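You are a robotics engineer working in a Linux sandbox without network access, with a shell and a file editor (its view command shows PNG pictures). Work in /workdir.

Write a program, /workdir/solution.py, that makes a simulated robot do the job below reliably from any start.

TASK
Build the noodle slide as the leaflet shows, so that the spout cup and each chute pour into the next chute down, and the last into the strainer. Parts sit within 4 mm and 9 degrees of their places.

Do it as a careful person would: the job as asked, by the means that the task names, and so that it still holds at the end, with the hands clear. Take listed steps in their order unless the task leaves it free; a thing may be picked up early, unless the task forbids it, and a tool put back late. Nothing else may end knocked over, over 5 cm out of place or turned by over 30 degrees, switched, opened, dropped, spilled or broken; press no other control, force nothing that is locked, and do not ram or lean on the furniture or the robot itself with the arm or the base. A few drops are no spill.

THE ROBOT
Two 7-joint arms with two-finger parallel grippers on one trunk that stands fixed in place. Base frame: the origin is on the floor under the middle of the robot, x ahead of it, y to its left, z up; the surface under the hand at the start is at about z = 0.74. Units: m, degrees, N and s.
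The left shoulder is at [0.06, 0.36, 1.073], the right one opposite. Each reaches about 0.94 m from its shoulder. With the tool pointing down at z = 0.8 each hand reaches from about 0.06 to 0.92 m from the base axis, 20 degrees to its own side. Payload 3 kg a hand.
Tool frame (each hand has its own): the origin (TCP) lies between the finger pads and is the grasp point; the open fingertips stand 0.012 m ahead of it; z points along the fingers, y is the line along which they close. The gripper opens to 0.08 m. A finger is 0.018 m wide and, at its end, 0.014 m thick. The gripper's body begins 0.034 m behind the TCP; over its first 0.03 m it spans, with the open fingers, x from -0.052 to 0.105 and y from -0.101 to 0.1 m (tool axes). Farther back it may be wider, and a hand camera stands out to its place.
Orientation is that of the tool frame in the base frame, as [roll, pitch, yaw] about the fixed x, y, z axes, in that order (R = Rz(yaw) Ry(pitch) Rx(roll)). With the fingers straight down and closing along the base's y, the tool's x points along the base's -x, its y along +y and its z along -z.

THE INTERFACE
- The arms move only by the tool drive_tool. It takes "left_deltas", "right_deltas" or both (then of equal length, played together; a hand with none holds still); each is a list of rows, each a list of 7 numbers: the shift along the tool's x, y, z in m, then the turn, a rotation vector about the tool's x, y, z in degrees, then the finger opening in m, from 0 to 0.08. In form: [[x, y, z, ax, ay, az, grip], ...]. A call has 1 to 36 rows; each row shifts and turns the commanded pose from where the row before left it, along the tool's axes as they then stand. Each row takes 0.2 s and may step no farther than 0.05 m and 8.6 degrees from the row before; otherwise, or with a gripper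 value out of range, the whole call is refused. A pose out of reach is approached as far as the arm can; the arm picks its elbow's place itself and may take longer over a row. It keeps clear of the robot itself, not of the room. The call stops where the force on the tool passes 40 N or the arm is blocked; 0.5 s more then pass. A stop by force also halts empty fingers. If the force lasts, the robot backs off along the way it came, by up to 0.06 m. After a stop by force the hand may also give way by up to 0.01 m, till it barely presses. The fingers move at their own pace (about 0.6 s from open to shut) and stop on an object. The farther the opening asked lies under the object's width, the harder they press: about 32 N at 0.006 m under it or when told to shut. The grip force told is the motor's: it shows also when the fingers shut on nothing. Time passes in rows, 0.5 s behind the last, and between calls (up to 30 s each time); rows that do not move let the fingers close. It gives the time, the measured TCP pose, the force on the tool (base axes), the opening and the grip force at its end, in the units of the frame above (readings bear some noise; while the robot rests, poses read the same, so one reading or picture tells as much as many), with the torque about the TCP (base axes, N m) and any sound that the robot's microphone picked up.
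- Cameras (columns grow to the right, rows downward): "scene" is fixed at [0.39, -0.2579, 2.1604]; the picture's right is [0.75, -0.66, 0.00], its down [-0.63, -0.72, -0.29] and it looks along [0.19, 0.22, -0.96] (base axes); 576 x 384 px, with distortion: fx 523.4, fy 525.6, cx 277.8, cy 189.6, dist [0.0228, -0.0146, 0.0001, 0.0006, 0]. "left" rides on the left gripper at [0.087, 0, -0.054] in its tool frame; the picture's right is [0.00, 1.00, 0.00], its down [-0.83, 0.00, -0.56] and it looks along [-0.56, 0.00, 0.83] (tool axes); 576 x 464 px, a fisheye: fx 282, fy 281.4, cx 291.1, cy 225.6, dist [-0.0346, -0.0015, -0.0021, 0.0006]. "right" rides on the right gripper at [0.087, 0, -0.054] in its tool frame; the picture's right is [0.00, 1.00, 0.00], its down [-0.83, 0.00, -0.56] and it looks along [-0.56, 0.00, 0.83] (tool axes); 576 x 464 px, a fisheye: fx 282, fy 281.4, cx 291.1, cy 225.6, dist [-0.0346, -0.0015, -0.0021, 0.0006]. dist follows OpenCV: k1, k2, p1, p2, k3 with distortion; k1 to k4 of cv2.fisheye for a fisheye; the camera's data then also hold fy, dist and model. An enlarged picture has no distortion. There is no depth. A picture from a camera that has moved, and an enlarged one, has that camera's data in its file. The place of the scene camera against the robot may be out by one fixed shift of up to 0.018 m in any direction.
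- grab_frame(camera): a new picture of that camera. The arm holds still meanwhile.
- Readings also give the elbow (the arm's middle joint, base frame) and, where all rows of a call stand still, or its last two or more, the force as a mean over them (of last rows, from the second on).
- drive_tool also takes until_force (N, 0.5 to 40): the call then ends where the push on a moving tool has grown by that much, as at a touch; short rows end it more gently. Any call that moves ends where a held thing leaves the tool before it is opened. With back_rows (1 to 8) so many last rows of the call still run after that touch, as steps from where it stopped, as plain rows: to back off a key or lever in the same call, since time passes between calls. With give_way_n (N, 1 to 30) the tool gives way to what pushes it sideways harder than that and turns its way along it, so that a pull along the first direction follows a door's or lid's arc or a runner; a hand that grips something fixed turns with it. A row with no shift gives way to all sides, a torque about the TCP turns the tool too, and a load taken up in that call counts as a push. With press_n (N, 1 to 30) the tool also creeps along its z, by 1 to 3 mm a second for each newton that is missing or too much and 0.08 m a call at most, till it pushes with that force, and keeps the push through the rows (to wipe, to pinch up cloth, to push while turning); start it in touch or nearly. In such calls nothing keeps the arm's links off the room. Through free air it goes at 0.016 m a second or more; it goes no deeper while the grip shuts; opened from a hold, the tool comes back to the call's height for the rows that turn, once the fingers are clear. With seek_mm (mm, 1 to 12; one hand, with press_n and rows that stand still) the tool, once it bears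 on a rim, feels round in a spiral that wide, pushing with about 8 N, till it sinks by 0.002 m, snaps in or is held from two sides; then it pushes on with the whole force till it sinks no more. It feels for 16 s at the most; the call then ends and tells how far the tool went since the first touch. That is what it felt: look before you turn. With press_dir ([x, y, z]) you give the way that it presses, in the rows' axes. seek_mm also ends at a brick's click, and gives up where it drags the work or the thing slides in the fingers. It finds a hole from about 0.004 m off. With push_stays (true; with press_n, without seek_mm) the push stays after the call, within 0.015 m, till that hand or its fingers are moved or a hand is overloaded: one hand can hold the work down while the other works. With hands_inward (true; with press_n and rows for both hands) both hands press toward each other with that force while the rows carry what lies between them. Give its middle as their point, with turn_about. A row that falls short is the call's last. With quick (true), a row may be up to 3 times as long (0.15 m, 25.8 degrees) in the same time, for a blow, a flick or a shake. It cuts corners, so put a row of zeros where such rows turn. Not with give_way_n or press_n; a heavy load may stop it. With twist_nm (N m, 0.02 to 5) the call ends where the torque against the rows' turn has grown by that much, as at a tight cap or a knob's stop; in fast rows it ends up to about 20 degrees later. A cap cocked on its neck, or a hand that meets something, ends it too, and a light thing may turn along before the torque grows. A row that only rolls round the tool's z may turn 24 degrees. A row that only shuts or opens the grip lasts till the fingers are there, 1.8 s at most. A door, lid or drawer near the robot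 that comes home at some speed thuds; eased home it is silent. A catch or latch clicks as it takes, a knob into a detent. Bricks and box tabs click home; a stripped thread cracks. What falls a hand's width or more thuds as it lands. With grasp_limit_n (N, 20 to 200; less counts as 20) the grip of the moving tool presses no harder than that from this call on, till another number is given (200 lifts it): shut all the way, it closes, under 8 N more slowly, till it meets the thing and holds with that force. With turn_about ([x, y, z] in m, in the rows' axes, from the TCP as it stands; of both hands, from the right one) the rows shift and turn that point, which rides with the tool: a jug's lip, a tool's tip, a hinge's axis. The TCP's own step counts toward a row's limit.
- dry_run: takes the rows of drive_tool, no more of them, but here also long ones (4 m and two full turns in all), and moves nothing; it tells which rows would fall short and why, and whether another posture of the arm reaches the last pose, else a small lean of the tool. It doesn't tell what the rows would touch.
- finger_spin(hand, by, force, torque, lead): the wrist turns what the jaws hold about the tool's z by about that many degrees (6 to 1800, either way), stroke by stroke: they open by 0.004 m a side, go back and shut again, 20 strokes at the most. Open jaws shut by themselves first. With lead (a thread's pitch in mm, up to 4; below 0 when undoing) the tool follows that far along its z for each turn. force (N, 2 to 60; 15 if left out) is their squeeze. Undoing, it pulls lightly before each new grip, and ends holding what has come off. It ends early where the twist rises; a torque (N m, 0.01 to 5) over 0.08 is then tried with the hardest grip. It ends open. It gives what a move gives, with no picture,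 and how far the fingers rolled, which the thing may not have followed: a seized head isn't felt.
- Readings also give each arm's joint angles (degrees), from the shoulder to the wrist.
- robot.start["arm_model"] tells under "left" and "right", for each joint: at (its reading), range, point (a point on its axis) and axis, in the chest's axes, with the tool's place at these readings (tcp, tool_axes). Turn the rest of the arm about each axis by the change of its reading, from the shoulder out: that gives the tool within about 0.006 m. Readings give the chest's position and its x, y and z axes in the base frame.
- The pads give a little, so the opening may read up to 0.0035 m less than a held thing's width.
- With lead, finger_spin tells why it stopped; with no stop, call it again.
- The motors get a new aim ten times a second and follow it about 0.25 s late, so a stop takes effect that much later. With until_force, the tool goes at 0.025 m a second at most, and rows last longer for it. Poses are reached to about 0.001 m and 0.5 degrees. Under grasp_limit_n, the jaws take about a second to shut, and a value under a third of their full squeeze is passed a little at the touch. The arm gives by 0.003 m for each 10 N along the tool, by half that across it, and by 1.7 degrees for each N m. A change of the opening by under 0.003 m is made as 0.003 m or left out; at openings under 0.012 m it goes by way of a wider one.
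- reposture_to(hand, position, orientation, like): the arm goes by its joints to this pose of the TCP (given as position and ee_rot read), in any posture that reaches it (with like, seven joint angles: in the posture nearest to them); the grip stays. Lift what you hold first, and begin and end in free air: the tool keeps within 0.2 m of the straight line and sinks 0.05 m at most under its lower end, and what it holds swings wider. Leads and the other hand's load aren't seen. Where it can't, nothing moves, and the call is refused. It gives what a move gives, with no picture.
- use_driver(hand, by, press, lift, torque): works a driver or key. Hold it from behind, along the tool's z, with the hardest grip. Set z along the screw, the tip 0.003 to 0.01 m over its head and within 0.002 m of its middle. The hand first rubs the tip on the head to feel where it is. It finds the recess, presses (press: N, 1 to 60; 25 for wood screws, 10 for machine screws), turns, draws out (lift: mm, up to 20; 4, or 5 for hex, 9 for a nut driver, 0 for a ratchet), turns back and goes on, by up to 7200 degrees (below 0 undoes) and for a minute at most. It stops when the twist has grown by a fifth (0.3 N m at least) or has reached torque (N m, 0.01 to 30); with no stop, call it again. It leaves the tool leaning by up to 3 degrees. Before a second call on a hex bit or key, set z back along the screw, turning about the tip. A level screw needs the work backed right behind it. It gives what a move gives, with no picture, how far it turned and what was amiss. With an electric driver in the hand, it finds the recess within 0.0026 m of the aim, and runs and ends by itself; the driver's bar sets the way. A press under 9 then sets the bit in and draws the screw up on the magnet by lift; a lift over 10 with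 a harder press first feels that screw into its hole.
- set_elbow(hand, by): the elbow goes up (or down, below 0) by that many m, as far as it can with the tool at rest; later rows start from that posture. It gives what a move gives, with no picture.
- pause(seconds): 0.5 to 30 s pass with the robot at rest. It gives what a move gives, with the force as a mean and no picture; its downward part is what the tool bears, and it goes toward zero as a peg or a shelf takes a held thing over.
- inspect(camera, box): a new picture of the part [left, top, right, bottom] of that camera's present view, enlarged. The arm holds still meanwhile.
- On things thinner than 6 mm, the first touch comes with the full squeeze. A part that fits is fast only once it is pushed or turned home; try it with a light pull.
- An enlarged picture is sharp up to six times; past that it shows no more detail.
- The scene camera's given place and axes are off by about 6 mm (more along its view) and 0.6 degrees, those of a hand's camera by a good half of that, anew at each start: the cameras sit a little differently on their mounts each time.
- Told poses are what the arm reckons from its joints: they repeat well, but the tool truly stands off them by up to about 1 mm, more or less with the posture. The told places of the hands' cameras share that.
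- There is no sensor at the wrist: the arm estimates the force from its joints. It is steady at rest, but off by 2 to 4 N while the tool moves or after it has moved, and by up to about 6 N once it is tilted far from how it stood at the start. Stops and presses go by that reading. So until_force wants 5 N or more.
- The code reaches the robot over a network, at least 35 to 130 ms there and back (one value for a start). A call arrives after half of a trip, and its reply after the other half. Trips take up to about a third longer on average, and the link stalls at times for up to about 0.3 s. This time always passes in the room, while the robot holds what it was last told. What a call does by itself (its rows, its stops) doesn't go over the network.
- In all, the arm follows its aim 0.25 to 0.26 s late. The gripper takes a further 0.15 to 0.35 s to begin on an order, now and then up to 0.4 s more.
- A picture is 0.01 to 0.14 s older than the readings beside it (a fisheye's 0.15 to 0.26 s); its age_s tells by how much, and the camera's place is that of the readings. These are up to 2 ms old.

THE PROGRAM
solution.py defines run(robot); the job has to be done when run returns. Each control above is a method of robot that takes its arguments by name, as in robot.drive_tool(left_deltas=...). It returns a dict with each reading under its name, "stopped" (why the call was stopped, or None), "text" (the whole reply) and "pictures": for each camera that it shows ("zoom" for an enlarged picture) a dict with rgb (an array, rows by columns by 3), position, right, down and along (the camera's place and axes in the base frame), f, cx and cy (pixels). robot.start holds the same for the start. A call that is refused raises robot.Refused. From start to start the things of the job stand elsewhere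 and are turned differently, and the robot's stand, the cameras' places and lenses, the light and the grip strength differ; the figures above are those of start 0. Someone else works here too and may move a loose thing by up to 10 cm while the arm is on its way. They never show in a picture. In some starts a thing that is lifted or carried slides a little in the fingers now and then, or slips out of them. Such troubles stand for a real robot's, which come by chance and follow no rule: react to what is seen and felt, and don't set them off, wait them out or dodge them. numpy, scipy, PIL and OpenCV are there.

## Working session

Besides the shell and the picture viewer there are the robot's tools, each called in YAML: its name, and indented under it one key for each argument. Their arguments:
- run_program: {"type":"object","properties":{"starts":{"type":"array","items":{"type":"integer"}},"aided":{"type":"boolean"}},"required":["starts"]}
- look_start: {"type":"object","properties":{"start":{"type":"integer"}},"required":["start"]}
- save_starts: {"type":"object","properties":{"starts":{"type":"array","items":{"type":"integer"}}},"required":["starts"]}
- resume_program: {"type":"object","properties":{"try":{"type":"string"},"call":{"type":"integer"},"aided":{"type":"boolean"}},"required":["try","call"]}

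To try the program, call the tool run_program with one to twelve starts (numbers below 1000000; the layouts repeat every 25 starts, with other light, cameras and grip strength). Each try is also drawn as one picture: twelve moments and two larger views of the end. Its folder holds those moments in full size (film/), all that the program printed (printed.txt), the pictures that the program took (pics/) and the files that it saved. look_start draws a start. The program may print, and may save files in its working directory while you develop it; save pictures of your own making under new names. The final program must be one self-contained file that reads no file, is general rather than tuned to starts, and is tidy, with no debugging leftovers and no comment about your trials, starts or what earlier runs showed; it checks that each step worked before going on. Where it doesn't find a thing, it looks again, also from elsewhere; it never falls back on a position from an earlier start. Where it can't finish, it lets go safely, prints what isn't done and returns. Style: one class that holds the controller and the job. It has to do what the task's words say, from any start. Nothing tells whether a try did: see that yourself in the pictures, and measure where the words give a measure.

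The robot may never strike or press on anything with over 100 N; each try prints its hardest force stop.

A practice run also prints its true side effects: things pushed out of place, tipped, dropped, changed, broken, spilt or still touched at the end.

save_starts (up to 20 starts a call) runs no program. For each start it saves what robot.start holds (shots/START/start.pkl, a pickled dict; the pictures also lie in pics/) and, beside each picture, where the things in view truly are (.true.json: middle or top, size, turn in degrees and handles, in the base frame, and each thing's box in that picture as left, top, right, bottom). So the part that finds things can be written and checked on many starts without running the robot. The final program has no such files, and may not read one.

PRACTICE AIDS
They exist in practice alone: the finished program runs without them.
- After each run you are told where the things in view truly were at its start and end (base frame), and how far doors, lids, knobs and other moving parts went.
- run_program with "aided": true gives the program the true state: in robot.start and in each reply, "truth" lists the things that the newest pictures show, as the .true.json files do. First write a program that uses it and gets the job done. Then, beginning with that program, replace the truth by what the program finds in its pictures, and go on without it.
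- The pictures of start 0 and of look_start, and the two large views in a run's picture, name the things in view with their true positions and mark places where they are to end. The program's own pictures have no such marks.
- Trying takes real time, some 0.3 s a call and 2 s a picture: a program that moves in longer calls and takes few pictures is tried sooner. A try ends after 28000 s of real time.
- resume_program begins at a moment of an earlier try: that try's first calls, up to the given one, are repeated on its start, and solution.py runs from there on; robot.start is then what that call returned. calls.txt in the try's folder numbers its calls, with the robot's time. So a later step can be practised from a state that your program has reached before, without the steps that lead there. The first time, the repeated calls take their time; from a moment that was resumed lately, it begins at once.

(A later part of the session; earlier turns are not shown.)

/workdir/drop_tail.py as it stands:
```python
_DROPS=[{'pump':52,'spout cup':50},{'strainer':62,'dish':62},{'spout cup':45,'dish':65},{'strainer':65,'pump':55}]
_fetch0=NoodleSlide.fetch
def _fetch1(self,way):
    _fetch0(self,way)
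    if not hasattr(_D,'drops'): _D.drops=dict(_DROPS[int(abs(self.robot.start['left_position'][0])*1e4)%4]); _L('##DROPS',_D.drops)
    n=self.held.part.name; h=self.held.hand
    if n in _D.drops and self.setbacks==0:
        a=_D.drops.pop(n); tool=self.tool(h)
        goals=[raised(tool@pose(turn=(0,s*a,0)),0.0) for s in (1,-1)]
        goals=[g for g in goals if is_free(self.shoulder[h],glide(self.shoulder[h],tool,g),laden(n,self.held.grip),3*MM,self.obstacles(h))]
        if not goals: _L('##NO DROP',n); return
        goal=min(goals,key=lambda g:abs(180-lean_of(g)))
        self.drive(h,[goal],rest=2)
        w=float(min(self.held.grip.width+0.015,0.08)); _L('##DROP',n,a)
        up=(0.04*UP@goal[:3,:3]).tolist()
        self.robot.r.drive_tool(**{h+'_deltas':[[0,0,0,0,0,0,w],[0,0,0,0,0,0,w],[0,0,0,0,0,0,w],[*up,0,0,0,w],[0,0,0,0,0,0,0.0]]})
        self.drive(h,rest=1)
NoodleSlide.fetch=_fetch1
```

```bash
cd /workdir && ls && wc -l src/*.py && cat mk.sh
```

```text
C.pkl
H0.pkl
H1.pkl
R_held.npy
R_held.pkl
R_seated.npy
R_seated.pkl
X1.pkl
X2.pkl
body.py
colours.py
dev_tail.py
devlib.py
dims.py
drop_tail.py
e1.py
e10.py
e2.py
e3.py
e4.py
e5.py
e6.py
e7.py
e8.py
e9.py
ed.py
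exp.py
fit1.py
fit2.py
inj_tail.py
lg.sh
lib0.py
mk.sh
montage.py
p1.py
pics
r1.txt
r2.txt
r3.txt
refit.py
runs
shots
showstore.py
solution.py
src
src_old7
src_old8
start0
t1.py
t10.py
t11.py
t12.py
t13.py
t14.py
t15.py
t16.py
t17.py
t18.py
t19.py
t2.py
t20.py
t21.py
t22.py
t23.py
t24.py
t25.py
t26.py
t27.py
t28.py
t29.py
t3.py
t30.py
t31.py
t32.py
t33.py
t34.py
t35.py
t36.py
t37.py
t38.py
t39.py
t4.py
t40.py
t41.py
t42.py
t43.py
t44.py
t45.py
t46.py
t47.py
t48.py
t49.py
t5.py
t50.py
t51.py
t6.py
t7.py
t8.py
t8b.py
t8c.py
t9.py
tools.py
tplan.py
tplan0.py
truths.py
v
vw.py
   26 src/00_head.py
  253 src/10_geometry.py
  137 src/20_kit.py
  175 src/30_arm.py
  395 src/40_vision.py
  765 src/50_job.py
 1751 total
#!/bin/bash
cd /workdir
if [ "$1" = final ]; then cat src/*.py > solution.py; else cat src/*.py dev_tail.py $2 > solution.py; fi
python3 -c "import ast;ast.parse(open('/workdir/solution.py').read())" && wc -l solution.py
[ "$1" = drop ] && cat drop_tail.py >> solution.py
exit 0
```

```bash
cd /workdir && cat src/00_head.py src/10_geometry.py src/20_kit.py
```

```text
"""Builds the noodle slide with two arms, in the order of its leaflet.

Every thing is a model made of a few solids. The hand cameras find each model by its colours
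and measure it by its edges; the same solids keep the hands clear of whatever stands about.
Lengths are in m and angles in degrees, except in the models, which are given in mm.
"""
from functools import lru_cache, partial
from itertools import islice
from types import SimpleNamespace as Record

import cv2
import numpy as np
from scipy.optimize import least_squares
from scipy.spatial.transform import Rotation

MM = 0.001
UP = np.array([0.0, 0.0, 1.0])
HANDS = ("right", "left")
OTHER, SIDE = {"right": "left", "left": "right"}, {"right": -1, "left": 1}
TABLE_HEIGHT = 0.74
TRAY_FLOOR = 4 * MM
WIDE_OPEN = 0.08
HOVER = 50 * MM
AZIMUTH_STEP = 15


# ---------------------------------------------------------------- poses

def pose(place=(0, 0, 0), turn=(0, 0, 0)):
    """4 x 4 poses from places and rotation vectors in degrees; either may be a stack."""
    place, turn = np.broadcast_arrays(np.array(place, float), np.array(turn, float))
    out = np.tile(np.eye(4), place.shape[:-1] + (1, 1))
    matrices = Rotation.from_rotvec(np.radians(turn).reshape(-1, 3)).as_matrix()
    out[..., :3, :3] = matrices.reshape(place.shape + (3,))
    out[..., :3, 3] = place
    return out


def upright(place=(0, 0, 0), yaw=0.0):
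    return pose(place, np.multiply.outer(yaw, UP))


def pointing(place=(0, 0, 0), yaw=0.0, tilt=0.0):
    """A tool pose: fingers down, then leaned away from the camera's side, then turned."""
    return upright(place, yaw) @ pose(turn=np.multiply.outer(180.0 - np.array(tilt), [0, 1, 0]))


def raised(at, height):
    return pose(np.multiply.outer(height, UP)) @ at


def nudged(at, steps):
    """The pose after steps of a shift and a turn each, in its own axes."""
    return at @ pose(steps[..., :3], steps[..., 3:])


def inverse(at):
    return np.linalg.inv(at)


def apply(at, points):
    return np.asarray(points, float) @ at[..., :3, :3].swapaxes(-1, -2) + at[..., None, :3, 3]


def place_of(at):
    return at[..., :3, 3]


def yaw_of(at):
    return np.degrees(np.arctan2(at[..., 1, 0], at[..., 0, 0]))


def heading_of(tool):
    return np.degrees(np.arctan2(-tool[0, 1], tool[1, 1]))


def lean_of(at):
    return np.degrees(np.arccos(np.clip(at[..., 2, 2], -1, 1)))


def has_fallen(at):
    return lean_of(at) > 8


def turn_of(at):
    return np.degrees(Rotation.from_matrix(at[..., :3, :3]).as_rotvec())


def step_between(first, second):
    """The step that nudges the first pose to the second."""
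    way = inverse(first) @ second
    return np.concatenate([place_of(way), turn_of(way)], -1)


def is_near(first, second):
    step = step_between(first, second)
    return length(step[:3]) < 7 * MM and length(step[3:]) < 7


def wrap(angle, period=360.0):
    return (angle + period / 2) % period - period / 2


def ramp(value, low, high):
    return np.clip((value - low) / (high - low), 0, 1)


def length(vectors):
    return np.sqrt(np.sum(np.square(vectors), axis=-1))


def unit(vectors):
    return vectors / (length(vectors)[..., None] + 1e-12)


def dot(first, second):
    return np.sum(first * second, axis=-1)


def spread_evenly(weights, count):
    """Indices of so many items, each drawn by its weight."""
    total = np.cumsum(weights)
    return np.searchsorted(total, (np.arange(count) + 0.5) / count * total[-1])


# ---------------------------------------------------------------- solids

def solid(outline, colour=None, place=(0, 0, 0), turn=(0, 0, 0), form="round", core=(0, 0), drawn=True):
    """A body swept round its z axis from an outline of (radius, height) pairs, all in mm.

    The colour is one name, or one for each side of the outline. The form is "round",
    "half" (only y <= 0 is there) or "square". A core stretches the body by that much to
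    both sides along x and y. The edges of a drawn body are sharp enough to measure by.
    """
    outline, core = np.array(outline, float) * MM, np.array(core, float) * MM
    reach = core + outline[:, 0].max()
    return Record(
        outline=outline, form=form, core=core, drawn=drawn, pose=pose(np.array(place) * MM, turn),
        colours=colour if isinstance(colour, tuple) else (colour,) * len(outline),
        low=np.array([-reach[0], -reach[1], outline[:, 1].min()]),
        high=np.array([reach[0], 0.0 if form == "half" else reach[1], outline[:, 1].max()]))


def block(low, high, colour=None, turn=(0, 0, 0)):
    """A box between two corners in mm, turned about its middle."""
    middle, half = np.add(high, low) / 2, np.subtract(high, low) / 2
    side = half[:2].min()
    outline = [(0, -half[2]), (side, -half[2]), (side, half[2]), (0, half[2])]
    return solid(outline, colour, middle, turn, "square", half[:2] - side)


def sides(outline):
    return zip(outline, np.roll(outline, -1, 0))


def ring(body, radius, height, spacing):
    """Evenly spaced points and their tangents on one ring of a solid."""
    if body.form == "half":
        angle = np.linspace(-np.pi, 0, 33)
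        line = radius * np.stack([np.cos(angle), np.sin(angle)], 1)
    elif body.form == "square" or radius <= 0:
        line = np.array([(1, 1), (-1, 1), (-1, -1), (1, -1), (1, 1)]) * (body.core + radius)
    else:
        angle = (np.arange(65) + 0.5) * np.pi / 32
        circle = np.stack([np.cos(angle), np.sin(angle)], 1)
        line = radius * circle + np.sign(circle) * body.core
    return along_line(np.column_stack([line, np.full(len(line), height)]), spacing)


def along_line(line, spacing):
    pieces = np.diff(line, axis=0)
    ends = np.cumsum(length(pieces))
    count = int(ends[-1] / spacing + 0.5)
    way = (np.arange(count) + 0.5) * ends[-1] / max(count, 1)
    piece = np.searchsorted(ends, way)
    tangents = unit(pieces)[piece]
    return line[piece + 1] - tangents * (ends[piece] - way)[:, None], tangents


def surface(solids, spacing):
    """Points on the solids, with their normals and colours."""
    points, normals, colours = [], [], []
    for body in solids:
        outline = body.outline.copy()
        outline[outline[:, 0] == 0, 0] = -body.core.min()
        for (first, second), colour in zip(sides(outline), body.colours):
            rows = int(np.ceil(length(second - first) / spacing))
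            out, up = unit(second - first)[::-1] * [1, -1]
            for share in (np.arange(rows) + 0.5) / rows:
                on, tangents = ring(body, *(first + share * (second - first)), spacing)
                points.append(apply(body.pose, on))
                normals.append((out * np.cross(tangents, UP) + up * UP) @ body.pose[:3, :3].T)
                colours += [colour or ""] * len(on)
    return np.concatenate(points), np.concatenate(normals), np.array(colours)


def upright_lines(body, first, second, eye):
    """The lines between two rings that show as edges: corners, cut lips and silhouettes."""
    angles, stretch = [], 1.0
    if body.form == "square" and first[0] and second[0]:
        angles, stretch = list(np.radians([45, 135, 225, 315])), 2 ** 0.5
    elif body.form == "half" and (first[0] or second[0]):
        angles = [0.0, np.pi]
    if body.form != "square" and first[0] and second[0] and second[1] > first[1] and not body.core.any():
        radius = first[0] + (second[0] - first[0]) * (eye[2] - first[1]) / (second[1] - first[1])
        if abs(radius) < length(eye[:2]):
            grazing = np.arctan2(eye[1], eye[0]) + np.array([-1, 1]) * np.arccos(radius / length(eye[:2]))
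            angles += [angle for angle in grazing if body.form == "round" or np.sin(angle) < 0]
    ways = [stretch * np.array([np.cos(angle), np.sin(angle)]) for angle in angles]
    return [np.array([[*(way * radius + np.sign(way) * body.core), height] for radius, height in (first, second)])
            for way in ways]


def edges(solids, eye, spacing):
    """Points and tangents on the drawn solids' edges, as seen from the eye."""
    points, tangents = [], []
    for body in solids:
        seen_from = apply(inverse(body.pose), eye)[0]
        for first, second in sides(body.outline) if body.drawn else ():
            pieces = [ring(body, *first, spacing)] if first[0] else []
            pieces += [along_line(line, spacing) for line in upright_lines(body, first, second, seen_from)]
            points += [apply(body.pose, on) for on, _ in pieces]
            tangents += [along @ body.pose[:3, :3].T for _, along in pieces]
    return np.concatenate(points), np.concatenate(tangents)


def solid_distance(body, points):
    """Signed distance to a solid from points in its own frame."""
    flat = np.maximum(np.abs(points[:, :2]) - body.core, 0)
    radius = flat.max(1) if body.form == "square" else length(flat)
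    nearest, inside = np.full(len(points), np.inf), np.zeros(len(points), bool)
    closed = np.where((body.outline == 0) & [True, False], -1.0, body.outline)
    for (r0, z0), (r1, z1) in sides(closed):
        dr, dz, wr, wz = r1 - r0, z1 - z0, radius - r0, points[:, 2] - z0
        share = np.clip((wr * dr + wz * dz) / (dr * dr + dz * dz), 0, 1)
        nearest = np.minimum(nearest, (wr - share * dr) ** 2 + (wz - share * dz) ** 2)
        if dz:
            inside ^= ((wz < 0) != (wz < dz)) & (wr < wz * dr / dz)
    distance = np.sqrt(nearest) * np.where(inside, -1, 1)
    return np.maximum(distance, points[:, 1]) if body.form == "half" else distance


def placed(solids, at):
    """The solids, each with the pose that takes base points into its own frame."""
    return [(body, inverse(at @ body.pose)) for body in solids]


def touches(balls, bodies):
    """Whether any of the balls (x, y, z, radius) cuts one of the placed solids."""
    low, high = (balls[:, :3] - balls[:, 3:]).min(0), (balls[:, :3] + balls[:, 3:]).max(0)
    for body, into in bodies:
        middle = (np.add(body.low, body.high) / 2 - place_of(into)) @ into[:3, :3]
        half = (body.high - body.low) / 2 @ np.abs(into[:3, :3])
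        if (middle + half < low).any() or (middle - half > high).any():
            continue
        near = balls[(np.abs(balls[:, :3] - middle) < half + balls[:, 3:]).all(1)]
        if len(near) and (solid_distance(body, apply(into, near[:, :3])) < near[:, 3]).any():
            return True
    return False


def hidden(points, eye, bodies):
    """Which points the placed solids hide from the eye."""
    out = np.zeros(len(points), bool)
    rays, distance = unit(eye - points), length(eye - points)
    for body, into in bodies:
        start, ray = apply(into, points), rays @ into[:3, :3].T + 1e-9
        to_low, to_high = (body.low - start) / ray, (body.high - start) / ray
        enter = np.maximum(np.minimum(to_low, to_high).max(1), 1.0 * MM)
        leave = np.minimum(np.maximum(to_low, to_high).min(1), distance)
        cut = np.flatnonzero((leave > enter) & ~out)
        if len(cut):
            chord = (leave - enter)[cut]
            steps = np.linspace(0, 1, int(np.clip(chord.max() / (1.5 * MM), 3, 40)))
            along = enter[cut, None] + chord[:, None] * steps
            samples = start[cut, None] + along[..., None] * ray[cut, None]
            depth = solid_distance(body, samples.reshape(-1, 3)).reshape(along.shape)
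            out[cut] = depth.min(1) < -0.3 * MM
    return out


# ---------------------------------------------------------------- the kit

WIGGLE = (0, 4, -4, 0)


def cylinder(radius, low, high, colour=None, **more):
    return solid([(0, low), (radius, low), (radius, high), (0, high)], colour, **more)


def peg(place, colour):
    return solid([(0, 0), (6.1, 0), (6.1, 12), (4.4, 15), (0, 15)], colour, place, form="square")


def gutter(outline, height, slope):
    """A half pipe of bamboo that falls along +x."""
    colours = tuple("green" if side == 1 else "cream" for side in range(len(outline)))
    lying = pose(turn=(0, slope, 0)) @ pose(turn=(0, 0, 90)) @ pose(turn=(90, 0, 0))
    return solid(outline, colours, (0, 0, height), turn_of(lying), "half")


def tray(size, colour):
    outline = [(0, 0), (12, 0), (12, 14), (9, 14), (9, 4), (0, 4)]
    return [solid(outline, colour, core=np.array(size) / 2 - 12)]


def hold(tips, width, period=0, cost=0.0, along=0, short=0):
    """How fingers take a part, in mm and degrees.

    Their tips are at this height and so far along its x, or stop short of there. They close along its y, or along
    a line that is whole periods on from there (0: any line).
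    """
    return Record(tips=np.array([along, 0, tips]) * MM, width=width * MM, period=period, cost=cost, short=short * MM)


def kind(solids, period, twists=(0,), depth=0.0, marked=False, holds=(), falls=(), fallen_holds=()):
    """A kind of thing.

    It looks the same again after a turn by its period (0: any turn). Of a marked kind only the last solid shows the
    turn: a peg, or a spout along its x. It sinks into its seat by its depth, at one of its twists, and topples by
    one of its falls.
    """
    return Record(solids=solids, period=period, twists=twists, depth=depth, marked=marked, holds=holds, falls=falls,
                  fallen_holds=fallen_holds or holds, spouted=marked and period == 360)


def toppled(angle, roll):
    """The fall of a round part backward, after which it rolls about its axis."""
    return turn_of(pose(turn=(0, -angle, 0)) @ upright(yaw=roll))


def pillar(height):
    solids = [cylinder(13.05, 0.4, height, "green"), peg((0, 0, height), "cream")]
    return kind(solids, period=90, twists=WIGGLE, depth=15 * MM, marked=True, falls=[(0, 90, 0)],
                holds=[hold(height + 2, 12, 90), hold(height - 19, 26, cost=2)],
                fallen_holds=[hold(share * height - 14, 26, cost=short / 2, short=short)
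                              for share in (0.6, 0.9) for short in (6, 13)])


PEGS = {"pump": (-110.15, 3.95), "shortest pillar": (38.0, -75.0), "short pillar": (89.9, 8.05),
        "tall pillar": (4.9, 65.95), "tallest pillar": (-105.1, 65.85)}
PILLARS = {"shortest pillar": 35, "short pillar": 84, "tall pillar": 133, "tallest pillar": 170}
STRAINER_RING = (-58.05, -64.1)
DISH_RINGS = ((-38.05, 11.9), (26.0, -4.05))
BASIN_HALF, BASIN_WALL = np.array([150.0, 110.0]), 3

BASIN = [
    solid([(0, 0), (15, 0), (15, 32), (12, 32), (12, 6), (0, 6)], "navy", core=BASIN_HALF - 15, drawn=False),
    solid([(24.5, 6.5), (28.4, 6.5), (28.7, 12.4), (25.6, 12.4)], "white", (*STRAINER_RING, 0)),
    *(solid([(0, 6.2), (15.8, 6.2), (15.2, 12.4), (0, 12.4)], "white", (*spot, 0)) for spot in PEGS.values()),
    *(peg((*spot, 12.4), "white") for spot in PEGS.values()),
    *(solid([(17.2, 24.3), (20.7, 24.3), (21, 30.5), (17.9, 30.5)], "white", (*spot, 0)) for spot in DISH_RINGS),
    *(cylinder(20.7, 6, 24.3, "navy", place=(*spot, 0), drawn=False) for spot in DISH_RINGS)]
CHUTE = [
    gutter([(0, -75), (22.9, -75), (22.9, 75.3), (19.9, 75.3), (19.9, -71.8), (0, -71.8)], 43, 8),
    cylinder(15.2, 0, 19, "green", drawn=False)]
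SPOUT_CUP = [
    solid([(0, 0.3), (16.8, 0.3), (16.8, 18), (26.8, 22), (27, 62.4), (23.8, 62.4), (24, 24.3), (0, 24.3)],
          "green"),
    gutter([(6.6, 27), (8, 27), (8, 52.8), (6.6, 52.8)], 41.1, 7)]
STRAINER = [solid([(0, 0.5), (22.7, 0.5), (23.7, 9.7), (31.1, 40.4), (28.3, 40.4), (21, 4.3), (0, 4.3)], "yellow")]
DISH = [solid([(0, 0), (15.2, 0), (16.2, 8.1), (22.1, 26), (19.3, 26), (13.5, 4), (0, 4)], "red")]
PUMP = [solid([(0, 0.4), (22, 0.4), (22.3, 46.3), (22.4, 51.4), (0, 51.4)], "white"), cylinder(6.9, 51.4, 54.9, "red")]
LID = [solid([(0, 0), (23, 0), (23, 7.1), (27.9, 7.1), (27.9, 11), (0, 11)], "cream"),
       solid([(0, 11), (6.6, 11), (7.7, 24.1), (0, 24.1)], "green")]
OPEN_PADS = [block((-9.2, 40.3, -5.5), (9.2, 49.1, 9.2), "dark"), block((-9.2, -49.1, -5.5), (9.2, -40.3, 9.2), "dark")]

KINDS = {
    "open pads": kind(OPEN_PADS, period=180),
    "basin": kind(BASIN, period=360),
    "blue tray": kind(tray((300, 220), "blue"), period=180),
    "cream tray": kind(tray((230, 300), "cream"), period=180),
    "leaflet": kind([block((-2, -210, -8), (2, 210, 274), "paper", (0, 20, 0))], period=360),
    **{name: pillar(height) for name, height in PILLARS.items()},
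    "chute": kind(CHUTE, period=360, twists=WIGGLE, depth=15 * MM, falls=[(0, -26, 0), (20, -25, 0), (-20, -25, 0)],
                  holds=[hold(30 - 0.14 * along, 46, 180, abs(along) / 15, along) for along in range(-45, 46, 15)]),
    "spout cup": kind(SPOUT_CUP, period=360, twists=WIGGLE, depth=15 * MM, marked=True,
                      falls=[toppled(angle, roll) for angle in (62, 90) for roll in (0, -113, 113)],
                      holds=[hold(44, 54), hold(40, 54, cost=4, short=8)]),
    "strainer": kind(STRAINER, period=0, depth=6 * MM, falls=[(0, 78, 0)], holds=[hold(28, 62)]),
    "dish": kind(DISH, period=0, depth=6 * MM, falls=[(0, 75, 0)], holds=[hold(14, 43)]),
    "pump": kind(PUMP, period=0, twists=range(0, 91, 5), depth=15 * MM, falls=[(0, 90, 0)],
                 holds=[hold(24, 44.5), hold(28, 44.5, cost=2), hold(28, 44.5, cost=4, short=8)]),
    "lid": kind(LID, period=0, depth=7 * MM, holds=[hold(12.7, 15)]),
}


def seat(spot, height, yaw=0.0):
    return upright(np.array([*spot, height]) * MM, yaw)


def on_pillar(name, yaw, above=0.0):
    return seat(PEGS[name], 12 + PILLARS[name] + above, yaw)


# The leaflet's steps: which kind of part goes where, in the basin's frame.
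STEPS = [
    ("pump", seat(PEGS["pump"], 12)),
    ("strainer", seat(STRAINER_RING, 6)),
    ("dish", seat(DISH_RINGS[0], 24)),
    ("dish", seat(DISH_RINGS[1], 24)),
    ("shortest pillar", seat(PEGS["shortest pillar"], 12)),
    ("chute", on_pillar("shortest pillar", 180)),
    ("short pillar", seat(PEGS["short pillar"], 12)),
    ("chute", on_pillar("short pillar", -90)),
    ("tall pillar", seat(PEGS["tall pillar"], 12)),
    ("chute", on_pillar("tall pillar", 0)),
    ("tallest pillar", seat(PEGS["tallest pillar"], 12)),
    ("spout cup", on_pillar("tallest pillar", 0)),
    ("lid", on_pillar("tallest pillar", 0, above=55.2)),
]
# The table stands in a corner: a wall runs along its left side, beyond the cream tray.
WALL = [block((-300, 0, 0), (1400, 100, 2000))]
WALL_BEYOND_TRAY, NEAREST_WALL = 0.31, 0.53
TRAY_FROM_EDGE = 0.015
TABLE = placed([block((450, -1000, -60), (1400, 1000, 0))], upright(TABLE_HEIGHT * UP))
```

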